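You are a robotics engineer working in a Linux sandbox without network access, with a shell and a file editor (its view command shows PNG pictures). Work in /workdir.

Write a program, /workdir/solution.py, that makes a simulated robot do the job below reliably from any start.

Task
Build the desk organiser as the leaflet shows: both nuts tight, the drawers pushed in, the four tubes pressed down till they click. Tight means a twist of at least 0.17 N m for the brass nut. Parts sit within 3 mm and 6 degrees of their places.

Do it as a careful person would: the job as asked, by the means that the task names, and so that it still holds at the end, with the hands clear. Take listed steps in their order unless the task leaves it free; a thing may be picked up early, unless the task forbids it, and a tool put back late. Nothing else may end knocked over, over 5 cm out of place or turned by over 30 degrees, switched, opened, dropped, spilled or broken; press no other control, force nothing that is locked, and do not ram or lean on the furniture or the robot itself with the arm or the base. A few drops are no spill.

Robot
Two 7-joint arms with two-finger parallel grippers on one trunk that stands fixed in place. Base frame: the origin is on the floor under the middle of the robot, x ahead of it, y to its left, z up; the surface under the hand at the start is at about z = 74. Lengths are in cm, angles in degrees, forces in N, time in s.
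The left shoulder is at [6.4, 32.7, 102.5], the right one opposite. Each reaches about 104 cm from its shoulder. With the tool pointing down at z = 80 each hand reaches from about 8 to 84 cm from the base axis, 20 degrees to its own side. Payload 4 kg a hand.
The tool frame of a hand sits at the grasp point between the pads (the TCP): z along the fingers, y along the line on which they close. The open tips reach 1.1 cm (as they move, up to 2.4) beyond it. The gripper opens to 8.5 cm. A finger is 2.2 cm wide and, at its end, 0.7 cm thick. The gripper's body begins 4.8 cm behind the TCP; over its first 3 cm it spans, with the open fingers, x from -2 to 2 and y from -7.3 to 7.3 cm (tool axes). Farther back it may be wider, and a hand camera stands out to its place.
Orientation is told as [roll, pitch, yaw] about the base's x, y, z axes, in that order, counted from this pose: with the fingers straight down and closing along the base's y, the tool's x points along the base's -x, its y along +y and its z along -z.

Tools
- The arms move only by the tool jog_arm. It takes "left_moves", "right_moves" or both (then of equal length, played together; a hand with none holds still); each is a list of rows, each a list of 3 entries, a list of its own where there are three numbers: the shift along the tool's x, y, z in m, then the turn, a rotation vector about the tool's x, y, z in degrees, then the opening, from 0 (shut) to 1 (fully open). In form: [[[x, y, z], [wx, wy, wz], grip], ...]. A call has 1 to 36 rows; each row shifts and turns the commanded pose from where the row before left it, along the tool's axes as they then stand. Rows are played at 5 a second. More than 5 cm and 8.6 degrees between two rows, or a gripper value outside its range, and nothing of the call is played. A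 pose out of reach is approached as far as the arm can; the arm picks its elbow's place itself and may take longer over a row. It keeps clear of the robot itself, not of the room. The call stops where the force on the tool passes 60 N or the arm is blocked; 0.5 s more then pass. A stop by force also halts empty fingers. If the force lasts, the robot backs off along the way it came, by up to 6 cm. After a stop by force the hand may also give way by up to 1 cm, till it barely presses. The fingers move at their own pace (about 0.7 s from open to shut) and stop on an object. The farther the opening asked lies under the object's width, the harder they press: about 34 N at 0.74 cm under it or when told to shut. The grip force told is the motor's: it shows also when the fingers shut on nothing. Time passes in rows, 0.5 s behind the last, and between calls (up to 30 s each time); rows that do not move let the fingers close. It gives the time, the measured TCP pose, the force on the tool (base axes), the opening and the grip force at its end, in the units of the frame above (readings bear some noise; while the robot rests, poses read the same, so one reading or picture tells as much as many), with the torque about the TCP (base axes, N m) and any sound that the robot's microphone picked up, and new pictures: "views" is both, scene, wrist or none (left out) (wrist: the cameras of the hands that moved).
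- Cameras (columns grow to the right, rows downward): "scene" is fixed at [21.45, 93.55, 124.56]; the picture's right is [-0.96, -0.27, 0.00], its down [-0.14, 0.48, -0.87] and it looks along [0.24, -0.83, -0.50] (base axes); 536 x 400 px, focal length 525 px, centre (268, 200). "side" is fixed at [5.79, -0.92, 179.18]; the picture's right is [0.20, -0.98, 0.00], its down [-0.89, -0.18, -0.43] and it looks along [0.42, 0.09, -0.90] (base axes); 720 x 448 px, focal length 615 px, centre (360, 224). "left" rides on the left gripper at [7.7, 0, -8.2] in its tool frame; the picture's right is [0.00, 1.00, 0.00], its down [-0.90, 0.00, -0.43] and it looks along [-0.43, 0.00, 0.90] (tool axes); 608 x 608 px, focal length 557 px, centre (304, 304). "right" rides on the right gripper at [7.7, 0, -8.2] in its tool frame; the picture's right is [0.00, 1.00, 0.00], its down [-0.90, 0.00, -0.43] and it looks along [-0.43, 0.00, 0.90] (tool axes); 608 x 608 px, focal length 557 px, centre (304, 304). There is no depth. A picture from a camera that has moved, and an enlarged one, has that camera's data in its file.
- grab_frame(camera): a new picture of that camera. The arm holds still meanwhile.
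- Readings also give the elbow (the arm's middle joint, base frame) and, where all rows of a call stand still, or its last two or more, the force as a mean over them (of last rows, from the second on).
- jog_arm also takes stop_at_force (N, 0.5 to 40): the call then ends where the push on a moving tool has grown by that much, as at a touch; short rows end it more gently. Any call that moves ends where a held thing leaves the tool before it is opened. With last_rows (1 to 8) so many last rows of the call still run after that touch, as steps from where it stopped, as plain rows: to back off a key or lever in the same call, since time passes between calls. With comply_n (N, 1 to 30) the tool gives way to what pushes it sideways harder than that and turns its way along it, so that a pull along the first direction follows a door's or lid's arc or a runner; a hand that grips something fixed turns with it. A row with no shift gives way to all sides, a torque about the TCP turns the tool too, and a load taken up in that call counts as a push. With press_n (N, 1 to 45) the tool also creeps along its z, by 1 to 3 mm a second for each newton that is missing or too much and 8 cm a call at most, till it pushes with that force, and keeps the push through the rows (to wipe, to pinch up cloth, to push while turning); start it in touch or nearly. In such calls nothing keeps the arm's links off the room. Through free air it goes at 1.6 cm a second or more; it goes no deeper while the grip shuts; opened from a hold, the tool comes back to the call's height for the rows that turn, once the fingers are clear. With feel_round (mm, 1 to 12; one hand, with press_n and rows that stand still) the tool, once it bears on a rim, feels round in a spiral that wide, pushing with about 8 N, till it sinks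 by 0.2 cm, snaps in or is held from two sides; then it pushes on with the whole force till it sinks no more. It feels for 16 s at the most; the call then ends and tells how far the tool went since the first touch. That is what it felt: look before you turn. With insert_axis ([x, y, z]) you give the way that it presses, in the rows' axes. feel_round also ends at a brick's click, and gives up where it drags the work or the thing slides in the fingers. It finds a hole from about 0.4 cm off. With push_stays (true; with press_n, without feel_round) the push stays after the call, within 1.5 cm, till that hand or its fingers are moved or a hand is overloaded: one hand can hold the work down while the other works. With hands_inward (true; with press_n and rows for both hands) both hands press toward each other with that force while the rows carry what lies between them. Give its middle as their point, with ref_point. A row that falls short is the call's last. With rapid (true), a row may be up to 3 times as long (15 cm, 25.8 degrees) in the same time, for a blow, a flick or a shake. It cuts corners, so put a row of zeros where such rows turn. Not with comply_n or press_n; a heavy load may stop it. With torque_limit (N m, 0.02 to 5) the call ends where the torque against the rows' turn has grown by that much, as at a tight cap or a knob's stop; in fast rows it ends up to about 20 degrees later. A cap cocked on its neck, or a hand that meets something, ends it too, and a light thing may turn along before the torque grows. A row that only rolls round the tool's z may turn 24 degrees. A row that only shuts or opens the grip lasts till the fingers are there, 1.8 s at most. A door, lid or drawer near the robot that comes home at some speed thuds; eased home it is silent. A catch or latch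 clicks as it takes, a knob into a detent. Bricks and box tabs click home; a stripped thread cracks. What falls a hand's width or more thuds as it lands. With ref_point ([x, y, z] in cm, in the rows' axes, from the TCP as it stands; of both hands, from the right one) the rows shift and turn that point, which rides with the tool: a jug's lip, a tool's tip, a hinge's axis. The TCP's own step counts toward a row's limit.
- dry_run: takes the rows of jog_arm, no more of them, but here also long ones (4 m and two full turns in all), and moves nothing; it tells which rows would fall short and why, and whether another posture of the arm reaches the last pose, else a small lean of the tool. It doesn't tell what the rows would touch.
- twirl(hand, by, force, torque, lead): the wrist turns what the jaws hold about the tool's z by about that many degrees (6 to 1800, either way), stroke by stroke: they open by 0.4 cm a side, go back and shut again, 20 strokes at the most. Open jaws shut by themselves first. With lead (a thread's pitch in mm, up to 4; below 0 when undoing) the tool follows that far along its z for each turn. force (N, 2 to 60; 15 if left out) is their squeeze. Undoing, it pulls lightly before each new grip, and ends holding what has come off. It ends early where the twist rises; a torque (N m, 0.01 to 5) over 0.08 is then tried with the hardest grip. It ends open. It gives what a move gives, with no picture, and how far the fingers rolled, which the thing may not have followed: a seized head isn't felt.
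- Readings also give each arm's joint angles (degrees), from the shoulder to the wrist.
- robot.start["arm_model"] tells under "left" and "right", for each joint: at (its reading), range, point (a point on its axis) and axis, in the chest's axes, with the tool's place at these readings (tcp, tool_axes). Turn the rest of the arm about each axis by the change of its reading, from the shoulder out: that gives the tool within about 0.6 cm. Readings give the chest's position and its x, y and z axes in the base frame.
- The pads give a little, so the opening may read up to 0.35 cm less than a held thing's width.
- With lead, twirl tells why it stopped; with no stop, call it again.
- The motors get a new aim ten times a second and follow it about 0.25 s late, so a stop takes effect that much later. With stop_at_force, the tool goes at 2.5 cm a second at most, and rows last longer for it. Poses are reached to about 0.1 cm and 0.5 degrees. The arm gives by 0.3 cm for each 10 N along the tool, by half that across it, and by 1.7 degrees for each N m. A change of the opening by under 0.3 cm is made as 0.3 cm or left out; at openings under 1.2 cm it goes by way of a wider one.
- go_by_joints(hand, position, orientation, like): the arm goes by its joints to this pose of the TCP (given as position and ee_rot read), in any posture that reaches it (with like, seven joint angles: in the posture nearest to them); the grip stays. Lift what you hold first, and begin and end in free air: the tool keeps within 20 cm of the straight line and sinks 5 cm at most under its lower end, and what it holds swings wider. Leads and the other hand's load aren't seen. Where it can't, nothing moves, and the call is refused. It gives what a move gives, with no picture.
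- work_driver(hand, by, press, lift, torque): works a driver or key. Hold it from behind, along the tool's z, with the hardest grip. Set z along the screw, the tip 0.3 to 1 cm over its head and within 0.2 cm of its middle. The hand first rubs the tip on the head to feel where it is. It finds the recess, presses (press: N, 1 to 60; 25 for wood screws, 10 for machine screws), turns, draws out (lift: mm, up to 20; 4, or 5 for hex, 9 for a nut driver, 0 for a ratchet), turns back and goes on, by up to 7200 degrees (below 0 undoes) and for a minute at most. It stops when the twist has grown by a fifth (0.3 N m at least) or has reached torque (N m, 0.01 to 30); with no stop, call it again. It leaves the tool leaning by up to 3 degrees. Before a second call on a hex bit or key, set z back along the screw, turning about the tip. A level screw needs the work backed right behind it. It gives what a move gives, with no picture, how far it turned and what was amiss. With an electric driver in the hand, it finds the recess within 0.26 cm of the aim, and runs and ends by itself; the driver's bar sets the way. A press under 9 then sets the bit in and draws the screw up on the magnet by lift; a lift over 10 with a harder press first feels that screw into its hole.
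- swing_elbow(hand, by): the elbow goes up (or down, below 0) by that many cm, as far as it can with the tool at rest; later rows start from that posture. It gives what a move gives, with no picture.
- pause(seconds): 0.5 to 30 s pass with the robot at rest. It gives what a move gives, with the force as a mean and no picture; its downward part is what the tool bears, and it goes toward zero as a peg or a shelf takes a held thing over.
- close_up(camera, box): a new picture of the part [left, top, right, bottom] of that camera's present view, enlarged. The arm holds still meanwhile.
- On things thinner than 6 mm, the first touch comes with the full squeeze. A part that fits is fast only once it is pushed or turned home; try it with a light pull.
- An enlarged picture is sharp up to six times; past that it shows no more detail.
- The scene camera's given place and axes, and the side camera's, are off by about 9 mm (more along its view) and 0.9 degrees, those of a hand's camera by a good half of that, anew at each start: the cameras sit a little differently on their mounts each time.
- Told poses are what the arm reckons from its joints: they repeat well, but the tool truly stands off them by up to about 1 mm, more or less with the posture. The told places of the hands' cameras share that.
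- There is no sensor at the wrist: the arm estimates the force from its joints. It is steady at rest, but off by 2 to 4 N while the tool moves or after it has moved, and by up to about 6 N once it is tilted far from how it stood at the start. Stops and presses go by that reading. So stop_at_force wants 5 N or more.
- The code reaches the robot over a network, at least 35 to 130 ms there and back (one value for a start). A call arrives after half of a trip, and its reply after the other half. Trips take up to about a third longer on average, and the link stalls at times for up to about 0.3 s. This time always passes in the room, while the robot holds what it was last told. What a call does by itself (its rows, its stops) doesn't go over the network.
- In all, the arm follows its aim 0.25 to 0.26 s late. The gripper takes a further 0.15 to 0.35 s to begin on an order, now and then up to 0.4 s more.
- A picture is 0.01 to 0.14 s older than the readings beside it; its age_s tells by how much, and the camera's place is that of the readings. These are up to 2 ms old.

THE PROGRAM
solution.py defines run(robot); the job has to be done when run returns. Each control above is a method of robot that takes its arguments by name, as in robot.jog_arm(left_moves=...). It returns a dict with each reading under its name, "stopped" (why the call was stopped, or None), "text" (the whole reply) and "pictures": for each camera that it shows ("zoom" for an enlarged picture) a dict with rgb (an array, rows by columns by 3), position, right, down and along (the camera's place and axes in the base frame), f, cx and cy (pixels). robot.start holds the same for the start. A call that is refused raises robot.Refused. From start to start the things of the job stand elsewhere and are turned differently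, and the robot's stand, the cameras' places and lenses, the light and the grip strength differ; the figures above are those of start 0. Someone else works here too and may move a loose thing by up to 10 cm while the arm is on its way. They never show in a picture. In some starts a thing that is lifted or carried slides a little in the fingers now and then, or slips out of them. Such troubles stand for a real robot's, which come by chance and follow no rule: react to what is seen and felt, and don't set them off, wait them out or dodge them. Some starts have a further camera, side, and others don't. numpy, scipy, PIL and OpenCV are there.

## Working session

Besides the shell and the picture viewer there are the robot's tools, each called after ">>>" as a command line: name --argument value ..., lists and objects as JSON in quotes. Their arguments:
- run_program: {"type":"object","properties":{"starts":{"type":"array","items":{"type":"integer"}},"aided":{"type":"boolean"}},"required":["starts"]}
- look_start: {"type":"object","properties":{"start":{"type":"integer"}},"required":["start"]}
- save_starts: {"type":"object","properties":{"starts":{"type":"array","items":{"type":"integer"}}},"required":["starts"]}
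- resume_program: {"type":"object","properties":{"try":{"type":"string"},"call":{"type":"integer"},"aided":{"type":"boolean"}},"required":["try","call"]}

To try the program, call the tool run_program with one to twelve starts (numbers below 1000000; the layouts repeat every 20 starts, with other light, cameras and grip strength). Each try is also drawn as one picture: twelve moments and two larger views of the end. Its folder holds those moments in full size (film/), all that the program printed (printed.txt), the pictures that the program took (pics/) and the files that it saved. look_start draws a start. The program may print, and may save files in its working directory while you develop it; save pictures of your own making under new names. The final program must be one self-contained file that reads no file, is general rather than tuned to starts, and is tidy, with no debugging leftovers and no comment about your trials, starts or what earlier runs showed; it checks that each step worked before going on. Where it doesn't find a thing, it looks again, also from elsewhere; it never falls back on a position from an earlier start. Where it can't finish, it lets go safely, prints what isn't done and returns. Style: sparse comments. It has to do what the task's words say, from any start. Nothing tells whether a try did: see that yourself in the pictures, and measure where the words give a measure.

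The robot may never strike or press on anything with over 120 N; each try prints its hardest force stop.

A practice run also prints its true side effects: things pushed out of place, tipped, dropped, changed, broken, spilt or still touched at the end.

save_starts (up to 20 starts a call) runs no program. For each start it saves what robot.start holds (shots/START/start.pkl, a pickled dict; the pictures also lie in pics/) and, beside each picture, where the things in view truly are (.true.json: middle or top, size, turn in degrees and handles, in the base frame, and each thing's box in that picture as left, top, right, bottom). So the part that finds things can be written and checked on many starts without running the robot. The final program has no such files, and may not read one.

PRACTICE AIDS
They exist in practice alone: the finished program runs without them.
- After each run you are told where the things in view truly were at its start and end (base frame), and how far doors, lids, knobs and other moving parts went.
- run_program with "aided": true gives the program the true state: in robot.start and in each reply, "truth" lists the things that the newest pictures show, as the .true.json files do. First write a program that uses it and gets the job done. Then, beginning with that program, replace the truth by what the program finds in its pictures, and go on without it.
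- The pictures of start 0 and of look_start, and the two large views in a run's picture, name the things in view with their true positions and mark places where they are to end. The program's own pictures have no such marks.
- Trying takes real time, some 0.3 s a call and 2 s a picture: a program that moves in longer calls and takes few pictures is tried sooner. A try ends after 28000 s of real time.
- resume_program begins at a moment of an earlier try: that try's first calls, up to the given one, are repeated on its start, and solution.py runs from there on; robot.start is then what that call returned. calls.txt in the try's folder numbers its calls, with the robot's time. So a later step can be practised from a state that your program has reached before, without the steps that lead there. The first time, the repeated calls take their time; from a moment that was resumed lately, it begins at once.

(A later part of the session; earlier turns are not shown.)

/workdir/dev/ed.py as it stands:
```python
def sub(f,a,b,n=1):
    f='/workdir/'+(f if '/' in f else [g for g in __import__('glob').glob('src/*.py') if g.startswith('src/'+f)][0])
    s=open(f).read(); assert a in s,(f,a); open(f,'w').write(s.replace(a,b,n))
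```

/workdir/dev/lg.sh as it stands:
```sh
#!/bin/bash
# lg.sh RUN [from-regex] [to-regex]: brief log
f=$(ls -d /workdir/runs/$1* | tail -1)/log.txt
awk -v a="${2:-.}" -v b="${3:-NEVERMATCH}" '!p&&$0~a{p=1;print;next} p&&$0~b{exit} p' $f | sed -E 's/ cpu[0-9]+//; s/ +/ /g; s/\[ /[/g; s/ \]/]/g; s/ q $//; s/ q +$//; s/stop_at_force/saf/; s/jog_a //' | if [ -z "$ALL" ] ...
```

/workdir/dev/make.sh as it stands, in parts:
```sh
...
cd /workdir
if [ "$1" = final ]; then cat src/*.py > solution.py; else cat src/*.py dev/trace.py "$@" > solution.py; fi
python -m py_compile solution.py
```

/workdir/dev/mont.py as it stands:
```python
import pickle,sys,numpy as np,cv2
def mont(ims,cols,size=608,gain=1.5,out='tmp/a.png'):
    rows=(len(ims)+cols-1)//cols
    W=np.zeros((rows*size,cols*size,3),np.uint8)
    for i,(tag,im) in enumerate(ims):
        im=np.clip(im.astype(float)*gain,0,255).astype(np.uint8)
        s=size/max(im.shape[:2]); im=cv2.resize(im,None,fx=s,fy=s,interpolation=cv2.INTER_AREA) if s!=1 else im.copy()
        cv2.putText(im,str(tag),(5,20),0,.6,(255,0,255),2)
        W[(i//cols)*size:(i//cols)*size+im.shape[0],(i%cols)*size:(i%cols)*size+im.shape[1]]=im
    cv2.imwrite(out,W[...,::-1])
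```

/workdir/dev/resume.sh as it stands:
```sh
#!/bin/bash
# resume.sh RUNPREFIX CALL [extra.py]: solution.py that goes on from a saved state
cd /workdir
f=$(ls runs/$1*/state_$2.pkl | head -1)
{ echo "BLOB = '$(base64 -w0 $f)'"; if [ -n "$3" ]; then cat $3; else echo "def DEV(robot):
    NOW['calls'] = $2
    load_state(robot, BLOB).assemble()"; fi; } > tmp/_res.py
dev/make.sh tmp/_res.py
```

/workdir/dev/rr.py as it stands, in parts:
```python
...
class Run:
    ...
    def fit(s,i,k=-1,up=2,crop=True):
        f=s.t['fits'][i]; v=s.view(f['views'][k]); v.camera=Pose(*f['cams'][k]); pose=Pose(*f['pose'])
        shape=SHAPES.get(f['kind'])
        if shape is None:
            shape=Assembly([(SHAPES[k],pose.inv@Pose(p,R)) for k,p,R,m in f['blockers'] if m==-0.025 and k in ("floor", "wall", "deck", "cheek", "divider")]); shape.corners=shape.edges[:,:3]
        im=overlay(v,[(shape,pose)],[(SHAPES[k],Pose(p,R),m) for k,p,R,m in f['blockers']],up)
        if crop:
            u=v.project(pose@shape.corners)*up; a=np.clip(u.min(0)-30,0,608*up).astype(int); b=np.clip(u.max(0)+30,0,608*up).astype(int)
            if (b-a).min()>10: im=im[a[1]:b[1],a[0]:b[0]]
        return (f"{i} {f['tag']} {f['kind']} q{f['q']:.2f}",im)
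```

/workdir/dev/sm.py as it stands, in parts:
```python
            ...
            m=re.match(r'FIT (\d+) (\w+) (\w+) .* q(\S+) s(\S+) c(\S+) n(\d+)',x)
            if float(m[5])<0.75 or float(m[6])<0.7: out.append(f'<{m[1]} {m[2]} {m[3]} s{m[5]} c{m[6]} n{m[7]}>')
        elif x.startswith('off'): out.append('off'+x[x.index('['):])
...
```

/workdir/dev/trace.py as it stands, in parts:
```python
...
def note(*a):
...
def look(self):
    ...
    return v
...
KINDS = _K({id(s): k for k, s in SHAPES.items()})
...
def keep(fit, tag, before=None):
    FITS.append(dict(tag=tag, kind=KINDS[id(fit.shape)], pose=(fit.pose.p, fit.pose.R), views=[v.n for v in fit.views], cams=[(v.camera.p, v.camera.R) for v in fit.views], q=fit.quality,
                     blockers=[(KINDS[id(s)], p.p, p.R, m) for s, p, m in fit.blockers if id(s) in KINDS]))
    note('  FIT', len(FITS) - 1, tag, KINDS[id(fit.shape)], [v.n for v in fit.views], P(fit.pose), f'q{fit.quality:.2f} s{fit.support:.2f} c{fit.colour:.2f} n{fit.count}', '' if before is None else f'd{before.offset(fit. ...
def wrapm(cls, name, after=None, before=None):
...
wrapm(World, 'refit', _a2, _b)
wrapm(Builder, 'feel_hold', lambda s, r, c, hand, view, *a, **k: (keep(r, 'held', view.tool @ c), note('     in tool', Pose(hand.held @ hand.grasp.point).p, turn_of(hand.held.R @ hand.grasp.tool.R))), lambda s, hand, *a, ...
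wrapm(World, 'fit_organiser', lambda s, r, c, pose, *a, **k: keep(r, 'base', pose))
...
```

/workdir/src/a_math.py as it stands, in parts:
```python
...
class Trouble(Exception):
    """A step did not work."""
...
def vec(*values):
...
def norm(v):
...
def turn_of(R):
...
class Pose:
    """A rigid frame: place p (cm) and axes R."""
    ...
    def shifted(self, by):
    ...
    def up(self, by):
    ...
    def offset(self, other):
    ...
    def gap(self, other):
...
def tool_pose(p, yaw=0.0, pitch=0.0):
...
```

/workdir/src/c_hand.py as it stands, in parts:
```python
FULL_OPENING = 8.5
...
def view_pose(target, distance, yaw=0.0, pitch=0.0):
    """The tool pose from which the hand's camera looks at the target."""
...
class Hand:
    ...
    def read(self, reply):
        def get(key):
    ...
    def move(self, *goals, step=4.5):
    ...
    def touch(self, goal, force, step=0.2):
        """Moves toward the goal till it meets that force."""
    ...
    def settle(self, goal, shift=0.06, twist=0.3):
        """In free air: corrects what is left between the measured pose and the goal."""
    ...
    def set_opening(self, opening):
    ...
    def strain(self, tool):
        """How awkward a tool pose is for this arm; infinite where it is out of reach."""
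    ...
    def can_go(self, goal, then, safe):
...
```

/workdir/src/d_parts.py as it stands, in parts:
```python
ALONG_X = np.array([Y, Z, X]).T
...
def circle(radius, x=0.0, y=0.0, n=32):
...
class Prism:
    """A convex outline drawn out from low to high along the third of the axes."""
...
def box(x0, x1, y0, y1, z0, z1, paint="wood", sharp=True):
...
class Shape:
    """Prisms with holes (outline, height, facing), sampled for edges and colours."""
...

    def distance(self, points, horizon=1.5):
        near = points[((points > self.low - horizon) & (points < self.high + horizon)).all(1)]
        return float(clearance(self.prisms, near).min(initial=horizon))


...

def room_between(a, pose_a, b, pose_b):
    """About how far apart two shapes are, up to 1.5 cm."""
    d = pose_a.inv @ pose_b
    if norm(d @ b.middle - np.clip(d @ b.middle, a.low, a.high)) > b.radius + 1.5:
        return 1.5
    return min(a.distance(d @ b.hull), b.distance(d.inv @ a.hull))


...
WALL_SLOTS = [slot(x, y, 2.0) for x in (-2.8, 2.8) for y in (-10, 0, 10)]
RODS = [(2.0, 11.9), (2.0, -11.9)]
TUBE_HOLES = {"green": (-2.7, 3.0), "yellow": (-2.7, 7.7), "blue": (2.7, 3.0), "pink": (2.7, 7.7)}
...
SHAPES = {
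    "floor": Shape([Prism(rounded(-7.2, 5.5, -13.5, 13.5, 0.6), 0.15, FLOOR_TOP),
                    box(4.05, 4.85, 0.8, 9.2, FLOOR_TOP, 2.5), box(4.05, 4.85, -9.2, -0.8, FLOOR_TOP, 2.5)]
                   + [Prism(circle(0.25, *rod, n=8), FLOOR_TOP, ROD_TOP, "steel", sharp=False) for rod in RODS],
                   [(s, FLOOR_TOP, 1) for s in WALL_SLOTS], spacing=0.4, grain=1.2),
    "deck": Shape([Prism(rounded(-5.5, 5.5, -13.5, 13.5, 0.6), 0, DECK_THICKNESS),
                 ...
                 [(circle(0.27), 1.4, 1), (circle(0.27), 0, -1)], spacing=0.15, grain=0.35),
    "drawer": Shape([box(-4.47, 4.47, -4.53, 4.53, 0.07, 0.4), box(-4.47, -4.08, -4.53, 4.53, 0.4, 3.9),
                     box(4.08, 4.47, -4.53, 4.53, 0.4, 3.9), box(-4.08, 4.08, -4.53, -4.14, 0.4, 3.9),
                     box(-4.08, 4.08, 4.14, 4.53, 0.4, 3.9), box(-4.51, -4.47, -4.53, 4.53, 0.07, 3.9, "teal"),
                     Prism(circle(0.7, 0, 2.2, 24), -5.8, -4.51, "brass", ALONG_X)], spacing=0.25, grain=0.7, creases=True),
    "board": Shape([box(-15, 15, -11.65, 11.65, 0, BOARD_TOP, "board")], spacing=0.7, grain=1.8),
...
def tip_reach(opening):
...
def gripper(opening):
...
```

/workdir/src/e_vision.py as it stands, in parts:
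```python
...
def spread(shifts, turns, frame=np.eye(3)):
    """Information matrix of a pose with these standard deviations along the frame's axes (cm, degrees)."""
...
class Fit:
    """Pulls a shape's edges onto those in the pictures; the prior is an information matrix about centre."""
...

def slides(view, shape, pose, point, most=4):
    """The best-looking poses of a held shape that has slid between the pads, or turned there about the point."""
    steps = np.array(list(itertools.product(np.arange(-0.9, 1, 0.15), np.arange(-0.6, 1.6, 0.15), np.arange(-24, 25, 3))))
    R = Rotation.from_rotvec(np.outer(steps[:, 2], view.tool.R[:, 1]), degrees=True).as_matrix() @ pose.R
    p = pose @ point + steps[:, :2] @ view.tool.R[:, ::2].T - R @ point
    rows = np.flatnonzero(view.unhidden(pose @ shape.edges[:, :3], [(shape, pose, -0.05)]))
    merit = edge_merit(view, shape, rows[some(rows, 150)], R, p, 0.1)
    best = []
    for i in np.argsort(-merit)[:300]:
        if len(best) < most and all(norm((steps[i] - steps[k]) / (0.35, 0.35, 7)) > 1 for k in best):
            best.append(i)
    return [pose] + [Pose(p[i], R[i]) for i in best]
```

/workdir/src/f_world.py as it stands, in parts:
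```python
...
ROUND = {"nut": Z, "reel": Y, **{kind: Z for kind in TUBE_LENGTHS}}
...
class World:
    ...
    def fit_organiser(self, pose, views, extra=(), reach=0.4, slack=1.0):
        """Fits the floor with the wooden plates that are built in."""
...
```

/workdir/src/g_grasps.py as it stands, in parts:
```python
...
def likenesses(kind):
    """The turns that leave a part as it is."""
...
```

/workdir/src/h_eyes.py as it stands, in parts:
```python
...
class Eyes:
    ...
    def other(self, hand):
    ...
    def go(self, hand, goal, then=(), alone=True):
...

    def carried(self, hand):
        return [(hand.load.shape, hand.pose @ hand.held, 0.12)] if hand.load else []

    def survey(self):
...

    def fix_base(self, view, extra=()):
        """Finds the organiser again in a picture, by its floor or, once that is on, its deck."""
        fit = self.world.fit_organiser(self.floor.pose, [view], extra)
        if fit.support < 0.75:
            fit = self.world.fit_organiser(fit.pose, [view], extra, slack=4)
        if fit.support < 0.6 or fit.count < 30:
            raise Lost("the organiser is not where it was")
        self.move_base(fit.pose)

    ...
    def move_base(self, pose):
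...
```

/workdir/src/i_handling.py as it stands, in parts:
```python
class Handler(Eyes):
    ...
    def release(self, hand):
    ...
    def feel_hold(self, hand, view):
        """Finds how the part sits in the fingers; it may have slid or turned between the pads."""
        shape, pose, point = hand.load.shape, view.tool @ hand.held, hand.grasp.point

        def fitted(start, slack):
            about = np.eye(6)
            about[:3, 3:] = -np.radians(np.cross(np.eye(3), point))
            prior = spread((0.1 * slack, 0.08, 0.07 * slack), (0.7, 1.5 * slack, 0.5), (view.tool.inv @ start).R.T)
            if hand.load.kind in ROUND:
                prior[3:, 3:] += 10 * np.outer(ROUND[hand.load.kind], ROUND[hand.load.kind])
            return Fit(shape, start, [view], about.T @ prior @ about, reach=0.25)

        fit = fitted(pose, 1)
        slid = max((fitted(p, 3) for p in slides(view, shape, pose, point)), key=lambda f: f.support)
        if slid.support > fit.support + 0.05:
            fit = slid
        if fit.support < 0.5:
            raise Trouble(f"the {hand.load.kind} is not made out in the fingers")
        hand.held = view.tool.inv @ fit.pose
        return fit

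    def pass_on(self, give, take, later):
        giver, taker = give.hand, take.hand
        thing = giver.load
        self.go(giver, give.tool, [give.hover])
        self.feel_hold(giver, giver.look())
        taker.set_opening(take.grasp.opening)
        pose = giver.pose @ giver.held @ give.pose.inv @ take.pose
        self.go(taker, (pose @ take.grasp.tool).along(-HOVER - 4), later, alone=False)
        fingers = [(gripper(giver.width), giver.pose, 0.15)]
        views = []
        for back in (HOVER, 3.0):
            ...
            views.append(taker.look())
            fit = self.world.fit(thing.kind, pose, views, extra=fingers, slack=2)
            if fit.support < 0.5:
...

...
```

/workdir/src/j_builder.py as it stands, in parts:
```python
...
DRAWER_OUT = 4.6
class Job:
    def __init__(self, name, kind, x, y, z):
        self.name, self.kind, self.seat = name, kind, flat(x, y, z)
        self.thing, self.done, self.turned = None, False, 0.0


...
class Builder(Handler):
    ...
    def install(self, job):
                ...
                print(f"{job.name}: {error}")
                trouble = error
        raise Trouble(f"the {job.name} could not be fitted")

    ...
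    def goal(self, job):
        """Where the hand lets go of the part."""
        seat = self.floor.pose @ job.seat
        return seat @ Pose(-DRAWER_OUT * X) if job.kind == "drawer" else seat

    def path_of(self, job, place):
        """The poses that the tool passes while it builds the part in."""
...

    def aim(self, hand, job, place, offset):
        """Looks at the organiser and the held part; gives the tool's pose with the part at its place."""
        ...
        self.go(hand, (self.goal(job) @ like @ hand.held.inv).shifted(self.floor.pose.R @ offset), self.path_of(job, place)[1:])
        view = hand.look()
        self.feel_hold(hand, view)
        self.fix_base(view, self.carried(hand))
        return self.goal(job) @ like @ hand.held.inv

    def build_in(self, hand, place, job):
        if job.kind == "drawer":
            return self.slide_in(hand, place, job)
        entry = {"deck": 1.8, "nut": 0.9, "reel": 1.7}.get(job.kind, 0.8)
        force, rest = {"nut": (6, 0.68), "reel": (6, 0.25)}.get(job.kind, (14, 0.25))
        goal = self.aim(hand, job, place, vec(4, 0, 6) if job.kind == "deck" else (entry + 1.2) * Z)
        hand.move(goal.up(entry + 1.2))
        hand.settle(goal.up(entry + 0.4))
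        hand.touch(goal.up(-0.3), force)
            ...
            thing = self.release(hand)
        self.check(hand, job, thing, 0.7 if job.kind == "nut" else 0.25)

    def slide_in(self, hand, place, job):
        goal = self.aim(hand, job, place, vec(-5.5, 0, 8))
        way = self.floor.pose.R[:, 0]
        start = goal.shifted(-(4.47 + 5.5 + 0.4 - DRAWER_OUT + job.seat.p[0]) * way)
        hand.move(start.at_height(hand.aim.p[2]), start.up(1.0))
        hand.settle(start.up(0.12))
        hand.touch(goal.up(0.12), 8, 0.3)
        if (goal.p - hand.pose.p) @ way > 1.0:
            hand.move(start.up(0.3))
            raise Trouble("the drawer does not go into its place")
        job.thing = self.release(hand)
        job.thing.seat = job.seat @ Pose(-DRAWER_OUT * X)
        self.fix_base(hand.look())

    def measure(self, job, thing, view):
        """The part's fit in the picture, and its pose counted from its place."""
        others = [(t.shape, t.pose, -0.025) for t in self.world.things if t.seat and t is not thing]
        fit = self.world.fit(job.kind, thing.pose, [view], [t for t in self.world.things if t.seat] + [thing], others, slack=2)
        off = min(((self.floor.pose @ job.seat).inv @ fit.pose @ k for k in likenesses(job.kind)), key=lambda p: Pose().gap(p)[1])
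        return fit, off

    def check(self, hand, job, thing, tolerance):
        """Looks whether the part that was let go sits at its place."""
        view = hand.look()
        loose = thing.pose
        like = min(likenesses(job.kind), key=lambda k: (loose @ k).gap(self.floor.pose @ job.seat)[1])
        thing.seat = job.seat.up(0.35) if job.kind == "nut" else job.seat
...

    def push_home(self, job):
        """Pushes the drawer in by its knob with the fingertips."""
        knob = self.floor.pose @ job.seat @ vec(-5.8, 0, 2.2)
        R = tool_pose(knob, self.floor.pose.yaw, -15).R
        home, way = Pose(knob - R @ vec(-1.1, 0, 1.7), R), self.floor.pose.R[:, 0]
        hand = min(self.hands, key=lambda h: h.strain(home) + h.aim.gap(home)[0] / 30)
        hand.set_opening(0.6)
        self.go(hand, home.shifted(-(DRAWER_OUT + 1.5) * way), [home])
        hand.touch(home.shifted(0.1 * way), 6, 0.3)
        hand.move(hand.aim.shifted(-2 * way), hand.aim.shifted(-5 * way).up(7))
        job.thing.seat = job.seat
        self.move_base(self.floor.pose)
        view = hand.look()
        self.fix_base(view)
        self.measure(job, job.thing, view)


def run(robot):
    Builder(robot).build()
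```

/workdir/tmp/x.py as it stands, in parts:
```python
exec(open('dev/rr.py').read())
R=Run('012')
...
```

View /workdir/start0/pics/000_side.png

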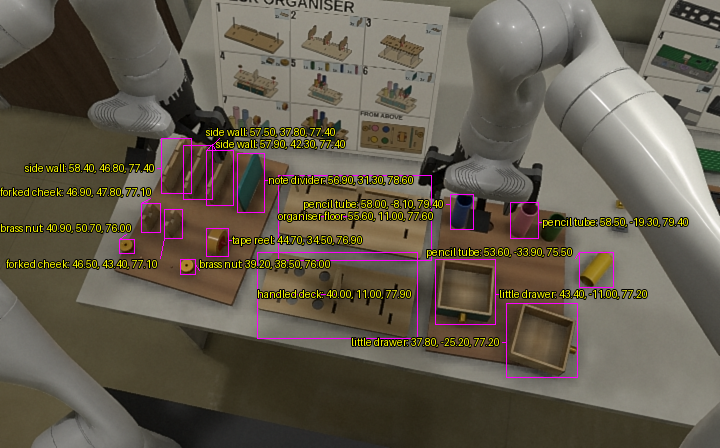

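```bash
cd /workdir && ls runs; python dev/sm.py 012; cat dev/lib.py dev/truth.py; cat tmp/summ.txt | head -60
```

```text
002_start0
003_start0
004_start0
005_start0
006_start0
007_start0
008_start0
009_start0
010_start0
011_start0
012_start0
# 012_start0 
[0s c244] left drawer: pick(l y2 t0 c0.07) place(l y-0 t0 c0.00) <4 base organiser s0.33 c0.63 n275> <5 base organiser s0.30 c0.62 n271> 
   !!c265 left drawer: the organiser is not where it was | <9 base organiser s0.43 c0.85 n625> <11 base organiser s0.67 c0.92 n167> <12 base organiser s0.87 c0.50 n112> <13 fit drawer s0.73 c0.15 n61> off[-0.17 -0.12 0.24] [0.12 0.25 0.09] 
[798s c278] right drawer: pick(r y81 t0 c0.38) J place(r y-3 t0 c0.02) 
   !!c295 right drawer: the organiser is not where it was | <20 base organiser s0.47 c0.88 n836> <21 base organiser s0.43 c0.89 n852> place(r y-3 t0 c0.02) 
   !!c309 right drawer: the organiser is not where it was | <26 base organiser s0.40 c0.93 n644> <27 base organiser s0.38 c0.90 n735> <28 base organiser s0.43 c0.88 n709> place(r y-3 t0 c0.02) 
   !!c322 right drawer: the organiser is not where it was | <33 base organiser s0.45 c0.89 n704> <34 base organiser s0.47 c0.90 n802> <35 base organiser s0.32 c0.90 n802> place(r y-3 t0 c0.02) 
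   !!c341 right drawer: the drawer does not go into its place | place(r y-3 t0 c0.02) <40 base organiser s0.34 c0.37 n20> <41 base organiser s0.21 c0.11 n29> 
   !!c347 right drawer: the organiser is not where it was | <43 base organiser s0.38 c0.93 n788> <44 base organiser s0.46 c0.87 n760> <45 base organiser s0.31 c0.88 n623> place(r y-1 t0 c0.02) <49 base organiser s0.32 c0.63 n247> <50 base organiser s0.29 c0.66 n270> 
   !!c367 right drawer: the organiser is not where it was | line 1954, in run line 1962, in DEV line 1625, in assemble line 1643, in install <run_path>.Trouble: the right drawer could not be fitted 941s END
import glob,pickle,sys,time,json
sys.path.insert(0,'/workdir/dev')
from mont import mont
exec(''.join(open(f).read() for f in sorted(glob.glob('/workdir/src/*.py'))))
np.set_printoptions(precision=2,suppress=True,linewidth=200)
def overlay(view,items,blockers=(),up=2,gain=1.4):
    im=cv2.resize(np.clip(view.rgb*gain,0,255).astype(np.uint8),None,fx=up,fy=up,interpolation=cv2.INTER_CUBIC)
    for shape,pose in items:
        e=view.visible_edges(shape,pose,blockers)
        for u in view.project(pose@e[:,:3]): cv2.circle(im,tuple(int(v) for v in np.round(((u+.5)*up-.5)*16)),18,(255,0,255),-1,cv2.LINE_AA,4)
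    return im
KIND={'organiser floor':'floor','handled deck':'deck','side wall':'wall','little drawer':'drawer','brass nut':'nut','forked cheek':'cheek','note divider':'divider','tape reel':'reel','pencil tube':'tube'}
def true_things(things):
    out=[]
    for t in things:
        k=KIND.get(t['name'])
        if not k: continue
        if k=='tube': k='yellow' if t['size'][2]<8 else 'tall'
        sh=SHAPES['blue' if k=='tall' else k]
        P=flat(*t['centre'],t['yaw']+90)
        out.append((k,P@Pose(-sh.middle),t))
    return out
== 0 ['scene', 'right', 'left', 'side'] [44.46, 31.25, 109.65] [0.0, 0.0, 0.1] [45.39, -7.41, 107.45] [0.0, 0.0, 0.0] [-0.01, -0.01, 102.47] [('scene', 525.2, (400, 536)), ('right', 557.3, (608, 608)), ('left', 557.3, (608, 608)), ('side', 615.4, (448, 720))]
    brass nut [39.2, 38.5, 76.0] [2.4, 2.4, 1.4] -10.0 0 [75.3, 76.7] 
    brass nut [40.9, 50.7, 76.0] [2.4, 2.4, 1.4] -67.0 0 [75.3, 76.7] 
    forked cheek [46.5, 43.4, 77.1] [0.6, 4.4, 5.2] -95.0 0 [74.5, 79.7] 
    forked cheek [46.9, 47.8, 77.1] [0.6, 4.4, 5.2] -95.0 0 [74.5, 79.7] 
    handled deck [40.0, 11.0, 77.9] [27.0, 11.0, 7.9] -90.0 0 [74.0, 81.9] 
    little drawer [37.8, -25.2, 77.2] [9.1, 10.4, 3.9] -9.0 0 [75.3, 79.2] 
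    little drawer [43.4, -11.0, 77.2] [9.1, 10.4, 3.9] -88.0 0 [75.3, 79.2] 
    note divider [56.9, 31.3, 78.6] [0.6, 9.6, 8.3] -95.0 0 [74.5, 82.8] 
    organiser floor [55.6, 11.0, 77.6] [27.0, 12.7, 7.3] -90.0 0 [74.0, 81.3] 
    pencil tube [53.6, -33.9, 75.5] [3.0, 3.0, 6.8] 149.0 91 [73.9, 77.0] 
    pencil tube [58.0, -8.1, 79.4] [3.0, 3.0, 9.8] 92.0 0 [74.5, 84.3] 
    pencil tube [58.5, -19.3, 79.4] [3.0, 3.0, 9.8] 92.0 0 [74.5, 84.3] 
    side wall [57.5, 37.8, 77.4] [0.6, 10.0, 5.8] -95.0 0 [74.5, 80.3] 
    side wall [57.9, 42.3, 77.4] [0.6, 10.0, 5.8] -95.0 0 [74.5, 80.3] 
    side wall [58.4, 46.8, 77.4] [0.6, 10.0, 5.8] -95.0 0 [74.5, 80.3] 
    tape reel [44.7, 34.5, 76.9] [3.9, 4.8, 4.8] -95.0 0 [74.5, 79.3] 
== 1 ['scene', 'right', 'left', 'side'] [49.15, 23.18, 106.02] [0.0, 0.0, 0.0] [49.56, -22.29, 101.04] [0.0, 0.0, 0.1] [0.0, 0.01, 102.48] [('scene', 492.3, (400, 536)), ('right', 557.3, (608, 608)), ('left', 557.3, (608, 608)), ('side', 452.2, (448, 720))]
    brass nut [43.6, 40.1, 76.0] [2.4, 2.4, 1.4] 16.0 0 [75.3, 76.7] 
    brass nut [45.7, 29.5, 76.0] [2.4, 2.4, 1.4] 168.0 0 [75.3, 76.7] 
    forked cheek [49.7, 37.6, 77.1] [0.6, 4.4, 5.2] -89.0 0 [74.5, 79.7] 
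    forked cheek [49.8, 33.1, 77.1] [0.6, 4.4, 5.2] -89.0 0 [74.5, 79.7] 
    handled deck [45.0, 1.0, 77.9] [27.0, 11.0, 7.9] -90.0 0 [74.0, 81.9] 
    little drawer [46.0, -23.0, 77.2] [9.1, 10.4, 3.9] -112.0 0 [75.3, 79.2] 
    little drawer [54.2, -37.5, 77.2] [9.1, 10.4, 3.9] -71.0 0 [75.3, 79.2] 
    note divider [61.6, 22.3, 78.6] [0.6, 9.6, 8.3] -89.0 0 [74.5, 82.8] 
    organiser floor [59.6, -0.5, 77.6] [27.0, 12.7, 7.3] -92.0 0 [74.0, 81.3] 
    pencil tube [64.8, -20.0, 79.4] [3.0, 3.0, 9.8] 92.0 0 [74.5, 84.3] 
    pencil tube [65.0, -25.6, 77.9] [3.0, 3.0, 6.8] 92.0 0 [74.5, 81.3] 
    pencil tube [65.2, -31.2, 79.4] [3.0, 3.0, 9.8] 92.0 0 [74.5, 84.3] 
    side wall [61.2, 37.8, 77.4] [0.6, 10.0, 5.8] -89.0 0 [74.5, 80.3] 
    side wall [61.3, 33.3, 77.4] [0.6, 10.0, 5.8] -89.0 0 [74.5, 80.3] 
    side wall [61.4, 28.8, 77.4] [0.6, 10.0, 5.8] -89.0 0 [74.5, 80.3] 
    tape reel [49.0, 24.1, 76.9] [3.9, 4.8, 4.8] -89.0 0 [74.5, 79.3] 
== 2 ['scene', 'right', 'left', 'side'] [50.62, 19.69, 99.53] [0.0, 0.0, 0.0] [50.65, -19.64, 100.19] [0.0, 0.0, 0.1] [0.01, -0.01, 102.47] [('scene', 549.5, (400, 536)), ('right', 557.3, (608, 608)), ('left', 557.3, (608, 608)), ('side', 615.4, (448, 720))]
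    brass nut [47.7, 29.3, 76.0] [2.4, 2.4, 1.4] 93.0 0 [75.3, 76.7] 
    brass nut [48.8, 37.0, 76.0] [2.4, 2.4, 1.4] 84.0 0 [75.3, 76.7] 
    forked cheek [54.9, 36.7, 77.1] [0.6, 4.4, 5.2] -87.0 0 [74.5, 79.7] 
    forked cheek [55.1, 32.2, 77.1] [0.6, 4.4, 5.2] -87.0 0 [74.5, 79.7] 
    handled deck [50.0, 1.0, 77.9] [27.0, 11.0, 7.9] -90.0 0 [74.0, 81.9] 
    little drawer [52.4, -38.3, 77.2] [9.1, 10.4, 3.9] 106.0 0 [75.3, 79.2] 
    little drawer [55.2, -22.9, 77.2] [9.1, 10.4, 3.9] -86.0 0 [75.3, 79.2] 
    note divider [67.1, 21.7, 78.6] [0.6, 9.6, 8.3] -87.0 0 [74.5, 82.8] 
    organiser floor [65.7, 1.0, 77.6] [27.0, 12.7, 7.3] -90.0 0 [74.0, 81.3] 
    pencil tube [69.7, -19.6, 79.4] [3.0, 3.0, 9.8] 94.0 0 [74.5, 84.3] 
    pencil tube [70.1, -25.2, 77.9] [3.0, 3.0, 6.8] 94.0 0 [74.5, 81.3] 
    pencil tube [70.4, -30.8, 79.4] [3.0, 3.0, 9.8] 94.0 0 [74.5, 84.3] 
    side wall [66.3, 37.2, 77.4] [0.6, 10.0, 5.8] -87.0 0 [74.5, 80.3] 
    side wall [66.6, 32.7, 77.4] [0.6, 10.0, 5.8] -87.0 0 [74.5, 80.3] 
    side wall [66.8, 28.2, 77.4] [0.6, 10.0, 5.8] -87.0 0 [74.5, 80.3] 
    tape reel [54.5, 23.1, 76.9] [3.9, 4.8, 4.8] -87.0 0 [74.5, 79.3] 
== 3 ['scene', 'right', 'left', 'side'] [49.77, 30.23, 103.97] [0.0, -0.1, 0.2] [51.2, -18.15, 102.67] [0.1, 0.0, 0.1] [0.01, 0.0, 102.49] [('scene', 490.4, (400, 536)), ('right', 557.3, (608, 608)), ('left', 557.3, (608, 608)), ('side', 446.1, (448, 720))]
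    brass nut [43.0, 29.9, 76.0] [2.4, 2.4, 1.4] -109.0 0 [75.3, 76.7] 
    brass nut [44.7, 34.6, 76.0] [2.4, 2.4, 1.4] -154.0 0 [75.3, 76.7] 
    forked cheek [49.9, 33.8, 77.1] [0.6, 4.4, 5.2] -97.0 0 [74.5, 79.7] 
    forked cheek [50.5, 38.2, 77.1] [0.6, 4.4, 5.2] -97.0 0 [74.5, 79.7] 
    handled deck [45.0, 1.0, 77.9] [27.0, 11.0, 7.9] -90.0 0 [74.0, 81.9] 
    little drawer [42.2, -23.7, 77.2] [9.1, 10.4, 3.9] -116.0 0 [75.3, 79.2] 
    little drawer [54.3, -37.3, 77.2] [9.1, 10.4, 3.9] -37.0 0 [75.3, 79.2] 
    note divider [60.0, 21.4, 78.6] [0.6, 9.6, 8.3] -97.0 0 [74.5, 82.8] 
```

```bash
cd /workdir && cat > tmp/e1.py <<'EOF'
exec(open('dev/ed.py').read())
sub('d','''Shape([box(-4.47, 4.47, -4.53, 4.53, 0.07, 0.4), box(-4.47, -4.08, -4.53, 4.53, 0.4, 3.9),
                     box(4.08, 4.47, -4.53, 4.53, 0.4, 3.9), box(-4.08, 4.08, -4.53, -4.14, 0.4, 3.9),
                     box(-4.08, 4.08, 4.14, 4.53, 0.4, 3.9), box(-4.51, -4.47, -4.53, 4.53, 0.07, 3.9, "teal"),
                     Prism(circle(0.7, 0, 2.2, 24), -5.8, -4.51, "brass", ALONG_X)], spacing=0.25, grain=0.7, creases=True),''',
'''Shape([box(-4.47, 4.47, -4.53, 4.53, 0.03, 0.42), box(-4.47, -4.08, -4.53, 4.53, 0.42, 3.9),
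                     box(4.08, 4.47, -4.53, 4.53, 0.42, 3.9), box(-4.08, 4.08, -4.53, -4.14, 0.42, 3.9),
                     box(-4.08, 4.08, 4.14, 4.53, 0.42, 3.9), box(-4.51, -4.47, -4.53, 4.53, 0.03, 3.9, "teal"),
                     Prism(circle(0.69, 0, KNOB[2], 24), KNOB[0], -4.51, "brass", ALONG_X)], grain=0.7, creases=True),''')
sub('d','''RODS = [''','''KNOB = vec(-5.79, 0, 2.18)
RODS = [''')
sub('d','''def room_between(a, pose_a, b, pose_b):
    """About how far apart two shapes are, up to 1.5 cm."""
    d = pose_a.inv @ pose_b
    if norm(d @ b.middle - np.clip(d @ b.middle, a.low, a.high)) > b.radius + 1.5:
        return 1.5
    return min(a.distance(d @ b.hull), b.distance(d.inv @ a.hull))''','''def room_between(a, pose_a, b, pose_b, horizon=1.5):
    """About how far apart two shapes are, up to the horizon."""
    d = pose_a.inv @ pose_b
    if norm(d @ b.middle - np.clip(d @ b.middle, a.low, a.high)) > b.radius + horizon:
        return horizon
    return min(a.distance(d @ b.hull, horizon), b.distance(d.inv @ a.hull, horizon))''')
sub('d','def distance(self, points, horizon=1.5):','def distance(self, points, horizon):')
sub('e','def slides(view, shape, pose, point, most=4):','def slides(view, shape, pose, point, tool, blockers, most=4):')
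sub('e','np.outer(steps[:, 2], view.tool.R[:, 1])','np.outer(steps[:, 2], tool.R[:, 1])')
sub('e','steps[:, :2] @ view.tool.R[:, ::2].T','steps[:, :2] @ tool.R[:, ::2].T')
sub('e','[(shape, pose, -0.05)]))','[(shape, pose, -0.05), *blockers]))')
sub('h','''    def carried(self, hand):
        return [(hand.load.shape, hand.pose @ hand.held, 0.12)] if hand.load else []
''','''    def watch(self, busy, target, bearing):
        """Brings the free hand's camera to look at the busy hand's work, from about that bearing on its own side."""
        hand, options = self.other(busy), []
        for yaw, pitch, distance in itertools.product(range(20, 111, 15), (-30, -20, -10, 0), (31, 35, 39, 44)):
            pose = view_pose(target, distance, self.floor.pose.yaw - hand.sign * yaw, pitch)
            options.append((hand.strain(pose) + ((pitch + 28) / 14) ** 2 + ((yaw - bearing) / 25) ** 2 + distance / 6, pose))
        for cost, pose in sorted(options, key=lambda o: o[0]):
            if (cost < np.inf and room_between(gripper(FULL_OPENING), pose, gripper(busy.width), busy.pose, 7) > 6
                    and self.world.room(gripper(FULL_OPENING), pose) > 1.4 and hand.can_go(pose, [], 92)):
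                hand.set_opening(FULL_OPENING)
                self.go(hand, pose, alone=False)
                return hand
        raise Trouble(f"the {hand.side} camera cannot look at the work")

    def in_the_way(self, loads=True):
        """The grippers and what they hold, as blockers."""
        return ([(gripper(h.width), h.pose, 0.15) for h in self.hands]
                + [(h.load.shape, h.pose @ h.held, 0.12) for h in self.hands if h.load and loads])
''')
sub('h','''    def fix_base(self, view, extra=()):
        """Finds the organiser again in a picture, by its floor or, once that is on, its deck."""
        fit = self.world.fit_organiser(self.floor.pose, [view], extra)
        if fit.support < 0.75:
            fit = self.world.fit_organiser(fit.pose, [view], extra, slack=4)
''','''    def fix_base(self, view):
        """Finds the organiser again in a picture."""
        fit = self.world.fit_organiser(self.floor.pose, [view], self.in_the_way())
        if fit.support < 0.75:
            fit = self.world.fit_organiser(fit.pose, [view], self.in_the_way(), slack=4)
''')
sub('i','''        """Finds how the part sits in the fingers; it may have slid or turned between the pads."""
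        shape, pose, point = hand.load.shape, view.tool @ hand.held, hand.grasp.point

        def fitted(start, slack):
            about = np.eye(6)
            about[:3, 3:] = -np.radians(np.cross(np.eye(3), point))
            prior = spread((0.1 * slack, 0.08, 0.07 * slack), (0.7, 1.5 * slack, 0.5), (view.tool.inv @ start).R.T)
            if hand.load.kind in ROUND:
                prior[3:, 3:] += 10 * np.outer(ROUND[hand.load.kind], ROUND[hand.load.kind])
            return Fit(shape, start, [view], about.T @ prior @ about, reach=0.25)

        fit = fitted(pose, 1)
        slid = max((fitted(p, 3) for p in slides(view, shape, pose, point)), key=lambda f: f.support)
        if slid.support > fit.support + 0.05:
            fit = slid
        if fit.support < 0.5:
            raise Trouble(f"the {hand.load.kind} is not made out in the fingers")
        hand.held = view.tool.inv @ fit.pose
        return fit
''','''        """Finds how the part sits in the fingers; tells whether it has slid or turned between the pads."""
        own = norm(view.tool.p - hand.pose.p) < 1
        tool, doubt = (view.tool, 0) if own else (hand.pose, 0.1)
        shape, pose, point = hand.load.shape, tool @ hand.held, hand.grasp.point
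        blockers = [] if own else self.in_the_way(loads=False) + self.world.blockers()

        def fitted(start, slack):
            about = np.eye(6)
            about[:3, 3:] = -np.radians(np.cross(np.eye(3), point))
            prior = spread(vec(0.1 * slack, 0.08, 0.07 * slack) + doubt, (0.7, 1.5 * slack, 0.5), (tool.inv @ start).R.T)
            if hand.load.kind in ROUND:
                prior[3:, 3:] += 10 * np.outer(ROUND[hand.load.kind], ROUND[hand.load.kind])
            return Fit(shape, start, [view], about.T @ prior @ about, blockers, 0.25 + doubt)

        stayed = fitted(pose, 1)
        slid = max((fitted(p, 3) for p in slides(view, shape, pose, point, tool, blockers)), key=lambda f: f.support)
        fit = slid if slid.support > stayed.support + 0.06 else stayed
        if fit.support < 0.5:
            raise Trouble(f"the {hand.load.kind} is not made out in the fingers")
        hand.held = tool.inv @ fit.pose
        return fit is slid
''')
sub('i','''        fingers = [(gripper(giver.width), giver.pose, 0.15)]
''','')
sub('i','extra=fingers, slack=2','extra=self.in_the_way(loads=False), slack=2')
s=open('src/j_builder.py').read()
a=s.index('    def aim(self'); b=s.index('    def build_in')
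s=s[:a]+'''    def aim(self, hand, job, view):
        """Finds the organiser and the held part in a picture; gives the tool's pose with the part at its place."""
        job.doubtful |= self.feel_hold(hand, view)
        self.fix_base(view)
        return self.tool_for(job, hand, hand.pose @ hand.held)

    def tool_for(self, job, hand, near):
        return min((self.goal(job) @ k for k in likenesses(job.kind)), key=lambda p: p.gap(near)[1]) @ hand.held.inv

'''+s[b:]
a=s.index('    def slide_in'); b=s.index('    def measure')
s=s[:a]+'''    def slide_in(self, hand, place, job):
        """Enters the drawer under the other hand's camera; the organiser is too light to stop a wrong push."""
        def out(by, rise=0.14):
            return goal.shifted(self.floor.pose.R @ vec(-by, 0, rise))

        goal = self.tool_for(job, hand, place.pose)
        self.go(hand, out(6.5, 5), self.path_of(job, place)[1:])
        watcher = self.watch(hand, self.goal(job) @ vec(-2, 0, 3), 45)
        goal = self.aim(hand, job, watcher.look())
        hand.move(out(6.5, 5), out(5.6, 0.6))
        for _ in range(2):
            goal = self.aim(hand, job, watcher.look())
            hand.settle(out(5.4))
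        base = self.floor.pose
        try:
            for by in (3.4, 0):
                hand.touch(out(by), 8, 0.3)
                self.fix_base(watcher.look())
                if norm(hand.pose.p - out(by).p) > 0.5 or norm(self.floor.pose @ job.seat.p - base @ job.seat.p) > 0.3:
                    raise Trouble("the drawer does not go into its bay")
        except Trouble:
            hand.move(out(6.5))
            raise
        self.check(watcher, job, self.release(hand), 0.5)

'''+s[b:]
s=s.replace('''        goal = self.aim(hand, job, place, vec(4, 0, 6) if job.kind == "deck" else (entry + 1.2) * Z)
        hand.move(goal.up(entry + 1.2))
''','''        over = self.floor.pose.R @ (vec(4, 0, 6) if job.kind == "deck" else (entry + 1.2) * Z)
        self.go(hand, self.tool_for(job, hand, place.pose).shifted(over), self.path_of(job, place)[1:])
        goal = self.aim(hand, job, hand.look())
        hand.move(goal.up(entry + 1.2))
        if job.doubtful and job.kind != "nut":
            goal = self.aim(hand, job, self.watch(hand, self.goal(job).p + 2 * Z, 70).look())
''')
s=s.replace('''self.thing, self.done, self.turned = None, False, 0.0''','''self.thing, self.done, self.doubtful, self.turned = None, False, False, 0.0
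        # Where the hand lets go of the part.
        self.first = self.seat.shifted({"drawer": -DRAWER_OUT * X, "nut": 0.35 * Z}.get(kind, 0))''')
s=s.replace('''        """Where the hand lets go of the part."""
        seat = self.floor.pose @ job.seat
        return seat @ Pose(-DRAWER_OUT * X) if job.kind == "drawer" else seat
''','''        return self.floor.pose @ (job.first if job.kind == "drawer" else job.seat)
''')
s=s.replace('''                trouble = error
''','''                trouble, job.doubtful = error, True
''')
s=s.replace('''        view = hand.look()
        loose = thing.pose
        like = min(likenesses(job.kind), key=lambda k: (loose @ k).gap(self.floor.pose @ job.seat)[1])
        thing.seat = job.seat.up(0.35) if job.kind == "nut" else job.seat
        self.move_base(self.floor.pose)
        job.thing = thing
        self.fix_base(view)
        fit, off = self.measure(job, thing, view)
        if fit.support < 0.55 or norm(off.p) > tolerance or off.tilt > 4:''','''        view = hand.look()
        job.thing, thing.seat = thing, job.first
        self.move_base(self.floor.pose)
        self.fix_base(view)
        fit, off = self.measure(job, thing, view)
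        if fit.support < 0.55 or norm(off.p + job.seat.p - job.first.p) > tolerance or off.tilt > 4:''')
s=s.replace('0.7 if job.kind == "nut" else 0.25)','0.45 if job.kind == "nut" else 0.25)')
s=s.replace('''        others = [(t.shape, t.pose, -0.025) for t in self.world.things if t.seat and t is not thing]
''','''        others = [(t.shape, t.pose, -0.025) for t in self.world.things if t.seat and t is not thing] + self.in_the_way()
''')
a=s.index('    def push_home'); b=s.index('\n\ndef run')
s=s[:a]+'''    def push_home(self, job):
        """Pushes the drawer in by its knob with the fingertips."""
        drawer = job.thing

        def pushing(out, pitch):
            R = tool_pose(KNOB, self.floor.pose.yaw, pitch).R
            return Pose(self.floor.pose @ job.seat @ (KNOB - vec(out, 0, 0.25)) - R @ vec(-1.1, 0, tip_reach(0)), R)

        def cost(option):
            hand, pitch = option
            room = self.world.room(gripper(0), pushing(0, pitch), [drawer])
            return hand.strain(pushing(0, pitch)) + hand.aim.gap(pushing(0, pitch))[0] / 15 + 10 * max(0.6 - room, 0)

        hand, pitch = min(itertools.product(self.hands, (-4, -15, -30)), key=cost)
        hand.set_opening(0)
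        out = job.seat.p[0] - drawer.seat.p[0]
        self.go(hand, pushing(out + 1.5, pitch), [pushing(0, pitch)])
        for beyond in (0.1, 0.25, 0.4):
            hand.touch(pushing(-beyond, pitch), 8, 0.25)
            hand.move(pushing(2, pitch), pushing(4, pitch).up(14))
            view = hand.look()
            drawer.seat = job.seat
            self.move_base(self.floor.pose)
            self.fix_base(view)
            fit, off = self.measure(job, drawer, view)
            if fit.support > 0.55 and norm(off.p[1:]) < 0.3 and off.p[0] > -0.12:
                return
            hand.move(pushing(2, pitch))
        raise Trouble("the drawer does not go in")
'''+s[b:]
open('src/j_builder.py','w').write(s)
s=open('dev/trace.py').read()
s=s.replace("""wrapm(Builder, 'feel_hold', lambda s, r, c, hand, view, *a, **k: (keep(r, 'held', view.tool @ c), note('     in tool', Pose(hand.held @ hand.grasp.point).p, turn_of(hand.held.R @ hand.grasp.tool.R))), lambda s, hand, *a, **k: hand.held)""",
"""RECENT = []
wrapm(Fit, '__init__', lambda s, r, c, *a, **k: (RECENT.append(s), RECENT.__delitem__(slice(0, -8))))
def _held(s, r, c, hand, view, *a, **k):
    f = min(RECENT, key=lambda f: norm((hand.pose @ hand.held).offset(f.pose)))
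    keep(f, 'SLID' if r else 'held', hand.pose @ c); note('     in tool', Pose(hand.held @ hand.grasp.point).p, turn_of(hand.held.R @ hand.grasp.tool.R), [round(g.support, 2) for g in RECENT[-6:]])
wrapm(Builder, 'feel_hold', _held, lambda s, hand, *a, **k: hand.held)""")
s=s.replace("""blockers=[(KINDS[id(s)], p.p, p.R, m) for s, p, m in fit.blockers if id(s) in KINDS]""","""blockers=[(KINDS[id(s)] if id(s) in KINDS else round(2 * s.prisms[5].outline[:, 0].min(), 1), p.p, p.R, m) for s, p, m in fit.blockers]""")
open('dev/trace.py','w').write(s)
sub('dev/rr.py','[(SHAPES[k],Pose(p,R),m) for k,p,R,m in f[\'blockers\']]','[(SHAPES.get(k) or gripper(k),Pose(p,R),m) for k,p,R,m in f[\'blockers\']]')
sub('dev/sm.py',"if float(m[5])<0.75 or","if m[2]=='SLID' or float(m[5])<0.75 or")
EOF
python tmp/e1.py && dev/resume.sh 011 244 && echo ok
```

```text
ok
```

>>> resume_program --try "runs/011_start0" --call 244

```text
start 0: the program ran to its end; ended at 950 s after 132 calls; force stops 0; side effects: none; picture: runs/013_start0/film.png
truly, at the start (base frame, cm): organiser floor middle [55.6, 11.0, 77.6], turned -90.0 degrees; handled deck middle [40.0, 11.0, 77.9], turned -90.0 degrees; side wall middle [58.4, 46.8, 77.4], turned -95.0 degrees; side wall middle [57.9, 42.3, 77.4], turned -95.0 degrees; side wall middle [57.5, 37.8, 77.4], turned -95.0 degrees; little drawer middle [43.4, -11.0, 77.2], turned -88.0 degrees; little drawer middle [37.8, -25.2, 77.2], turned -9.0 degrees; forked cheek middle [46.9, 47.8, 77.1], turned -95.0 degrees; forked cheek middle [46.5, 43.4, 77.1], turned -95.0 degrees; tape reel middle [44.7, 34.5, 76.9], turned -95.0 degrees; note divider middle [56.9, 31.3, 78.6], turned -95.0 degrees; brass nut middle [40.9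, 50.7, 76.0], turned -67.0 degrees; brass nut middle [39.2, 38.5, 76.0], turned -10.0 degrees; pencil tube middle [58.5, -19.3, 79.4], turned 92.0 degrees; pencil tube middle [58.0, -8.1, 79.4], turned 92.0 degrees; pencil tube middle [53.6, -33.9, 75.5], turned 149.0 degrees
truly, at the end (base frame, cm): organiser floor middle [57.3, 11.0, 77.6], turned -94.0 degrees; handled deck middle [58.2, 11.0, 83.4], turned -94.0 degrees; side wall middle [58.9, 20.9, 77.4], turned -94.0 degrees; side wall middle [58.2, 11.0, 77.4], turned -94.0 degrees; side wall middle [57.5, 1.0, 77.4], turned -94.0 degrees; little drawer middle [57.4, 15.9, 77.2], turned -94.0 degrees; little drawer middle [37.8, -25.2, 77.2], turned -9.0 degrees; forked cheek middle [46.9, 47.8, 77.1], turned -95.0 degrees; forked cheek middle [46.5, 43.3, 77.1], turned -95.0 degrees; tape reel middle [44.6, 34.5, 76.9], turned -95.0 degrees; note divider middle [56.9, 31.3, 78.6], turned -96.0 degrees; brass nut middle [59.4, -1.1, 81.1], turned -25.0 degrees; brass nut middle [61.0, 22.7, 81.1], turned -48.0 degrees; pencil tube middle [58.5, -19.3, 79.4], turned 92.0 degrees; pencil tube middle [58.0, -8.1, 79.4], turned 92.0 degrees; pencil tube middle [53.6, -33.9, 75.5], turned 149.0 degrees
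left drawer: the drawer does not go in
left drawer: the drawer does not go in
left drawer: the drawer does not go in
left drawer: the drawer does not go in
left drawer: the drawer does not go in
left drawer: the drawer does not go in
<run_path>.Trouble: the left drawer could not be fitted
```

```bash
cd /workdir && W=200 dev/lg.sh 013 . 'PRINT' | cut -c1-230
```

```text
[0 c244] === JOB left drawer
[0 c244] PICK drawer left tool [41.52 -6.82 79.59] yaw 2 tilt 0 pt [-2.4 4.33 2.5] w 0.4 cost 0.07
[755 c248] FIT 0 refit drawer [0] [44.07 -10.98 75.27] y2.2 t0.0 q0.85 s0.86 c0.94 n396 d[0. 0.1 -0.15 0.31 -0.09 0.1]
[756 c250] FIT 1 refit drawer [0, 1] [44.07 -10.98 75.27] y2.2 t0.1 q0.86 s0.86 c0.93 n673 d[-0.01 0. 0. -0.02 -0.01 -0.01]
[759 c252] ! l 6 {'saf': 8} [41.53 -6.72 79.53] [-0.2 0. 2.1] F [1.2 1.1 -1.2] w 2.05 0.0
[762 c254] PLACE left tool [49.27 20.4 79.48] yaw -0 tilt 0 pt [-2.4 4.33 2.5] w 0.4 cost 0.00
[780 c258] go_by r 0 [43.87 -21.41 107.96] [-0.2 -30.2 49.8] F [1.9 1. -1.6] w 8.53 0.1 q [-71 36 -110 110 -148 -55 4] 
[783 c261] FIT 2 held drawer [2] [45.19 16.07 80.34] y-0.1 t0.2 q0.91 s0.92 c0.91 n442 d[0.08 -0.08 0.03 -0.09 -0.17 0.04]
[783 c261] in tool [-0.02 -0.07 1.74] [0.09 -0.09 -0.04] [0.92, 0.92, 0.92, 0.69, 0.54, 0.9]
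[783 c261] FIT 3 base organiser [2] [56.63 10.96 73.98] y-0.2 t0.0 q0.89 s0.89 c0.95 n643 d[-0.03 -0.1 -0. 0.01 -0.04 -0.1]
[783 c261] goal [49.23 20.39 79.52]
[786 c263] FIT 4 held drawer [3] [45.92 15.92 75.85] y-0.0 t0.1 q0.93 s0.94 c0.91 n441 d[-0.05 0.02 -0.02 0.3 0.13 -0.08]
[786 c263] in tool [0.02 -0.07 1.73] [-0.22 0.03 0.04] [0.94, 0.94, 0.94, 0.7, 0.77, 0.95]
[786 c263] FIT 5 base organiser [3] [56.62 10.96 73.98] y-0.2 t0.0 q0.89 s0.90 c0.95 n731 d[-0.01 0. 0. 0. 0. -0.]
[786 c263] goal [49.26 20.4 79.51]
[791 c267] FIT 6 held drawer [4] [46.21 16. 75.41] y-0.4 t0.1 q0.93 s0.94 c0.93 n443 d[0.01 -0. 0.03 0.07 -0.05 0.01]
[791 c267] in tool [0.02 -0.07 1.7] [-0.28 -0.02 0.03] [0.94, 0.94, 0.94, 0.62, 0.68, 0.72]
[791 c267] FIT 7 base organiser [4] [56.61 10.98 73.98] y-0.2 t0.0 q0.89 s0.90 c0.96 n730 d[-0.01 0.02 0. 0. 0. 0.01]
[791 c267] goal [49.25 20.42 79.48]
[794 c268] ! l 7 {'saf': 8} [45.93 20.41 79.57] [-0.3 0.1 -0.4] F [-2.1 0.3 -3.5] w 0.4 30.1
[794 c269] FIT 8 base organiser [5] [56.61 10.97 73.98] y-0.3 t0.0 q0.88 s0.89 c0.95 n704 d[0. -0. -0. -0. 0. -0.01]
[798 c270] ! l 12 {'saf': 8} [49.26 20.41 79.58] [-0.2 0.1 -0.4] F [0. -0.3 -2.8] w 0.4 29.9 q [-5 43 -32 104 -148 -43 -44] 
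[798 c271] FIT 9 base organiser [6] [56.61 10.97 73.98] y-0.3 t0.0 q0.89 s0.89 c0.94 n667 d[0. -0. -0. -0. 0. -0.02]
[800 c274] FIT 10 base organiser [7] [56.62 10.97 73.98] y-0.3 t0.0 q0.89 s0.90 c0.96 n728 d[0. 0. 0. 0.01 0. 0.01]
[800 c274] FIT 11 fit drawer [7] [51.51 15.97 75.28] y-0.2 t0.4 q0.92 s0.94 c0.92 n275 d[-0.11 -0.03 -0. 0.31 0.18 0.06]
[800 c274] off left drawer [-4.71 -0.03 -0.] [0.31 0.18 0.06]
[814 c280] ! l 25 {'saf': 8} [49.06 15.95 79.48] [0.1 -3.8 -0.1] F [-4.7 0.8 0.2] w 0.0 24.1 q [3 42 -30 105 -144 -39 -54] 
[816 c282] FIT 12 base organiser [8] [56.66 11.05 73.97] y-0.1 t0.0 q0.95 s0.97 c0.95 n291 d[0.04 0.08 -0.02 -0. 0. 0.16]
[816 c282] FIT 13 fit drawer [8] [56.03 15.92 75.55] y-0.4 t0.1 q0.81 s0.92 c0.82 n93 d[-0.22 -0.12 0.28 -0.03 -0.11 -0.26]
[816 c282] off left drawer [-0.22 -0.12 0.28] [-0.03 -0.11 -0.26]
[821 c284] ! l 9 {'saf': 8} [49.27 16.05 79.44] [0. -3.6 -0.1] F [-0.4 -0.2 -2.] w 0.0 27.9 q [2 43 -31 105 -144 -39 -54] ['stopped in row 9 (left hand): FORCE']
[822 c286] FIT 14 base organiser [9] [56.81 11.06 73.97] y-0.5 t0.0 q0.98 s0.99 c0.93 n421 d[0.15 0.01 0. 0.01 0.01 -0.36]
[822 c286] FIT 15 fit drawer [9] [56.21 15.93 75.55] y-0.6 t0.2 q0.80 s0.91 c0.82 n93 d[-0.22 -0.13 0.28 -0.09 -0.19 -0.18]
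[822 c286] off left drawer [-0.22 -0.13 0.28] [-0.09 -0.19 -0.18]
[828 c288] ! l 10 {'saf': 8} [49.3 16.1 79.57] [0.2 -4.1 -0.5] F [0.4 -0.6 -1.6] w 0.0 27.8 q [2 42 -31 105 -143 -39 -54] ['stopped in row 10 (left hand): FORCE']
[830 c290] FIT 16 base organiser [10] [56.95 11.03 73.96] y-0.9 t0.0 q0.97 s0.98 c0.93 n424 d[0.14 -0.03 -0.01 0.02 0. -0.41]
[830 c290] FIT 17 fit drawer [10] [56.38 15.89 75.52] y-1.1 t0.2 q0.82 s0.94 c0.82 n93 d[-0.22 -0.15 0.26 -0.24 -0.03 -0.27]
[830 c290] off left drawer [-0.22 -0.15 0.26] [-0.24 -0.03 -0.27]
```

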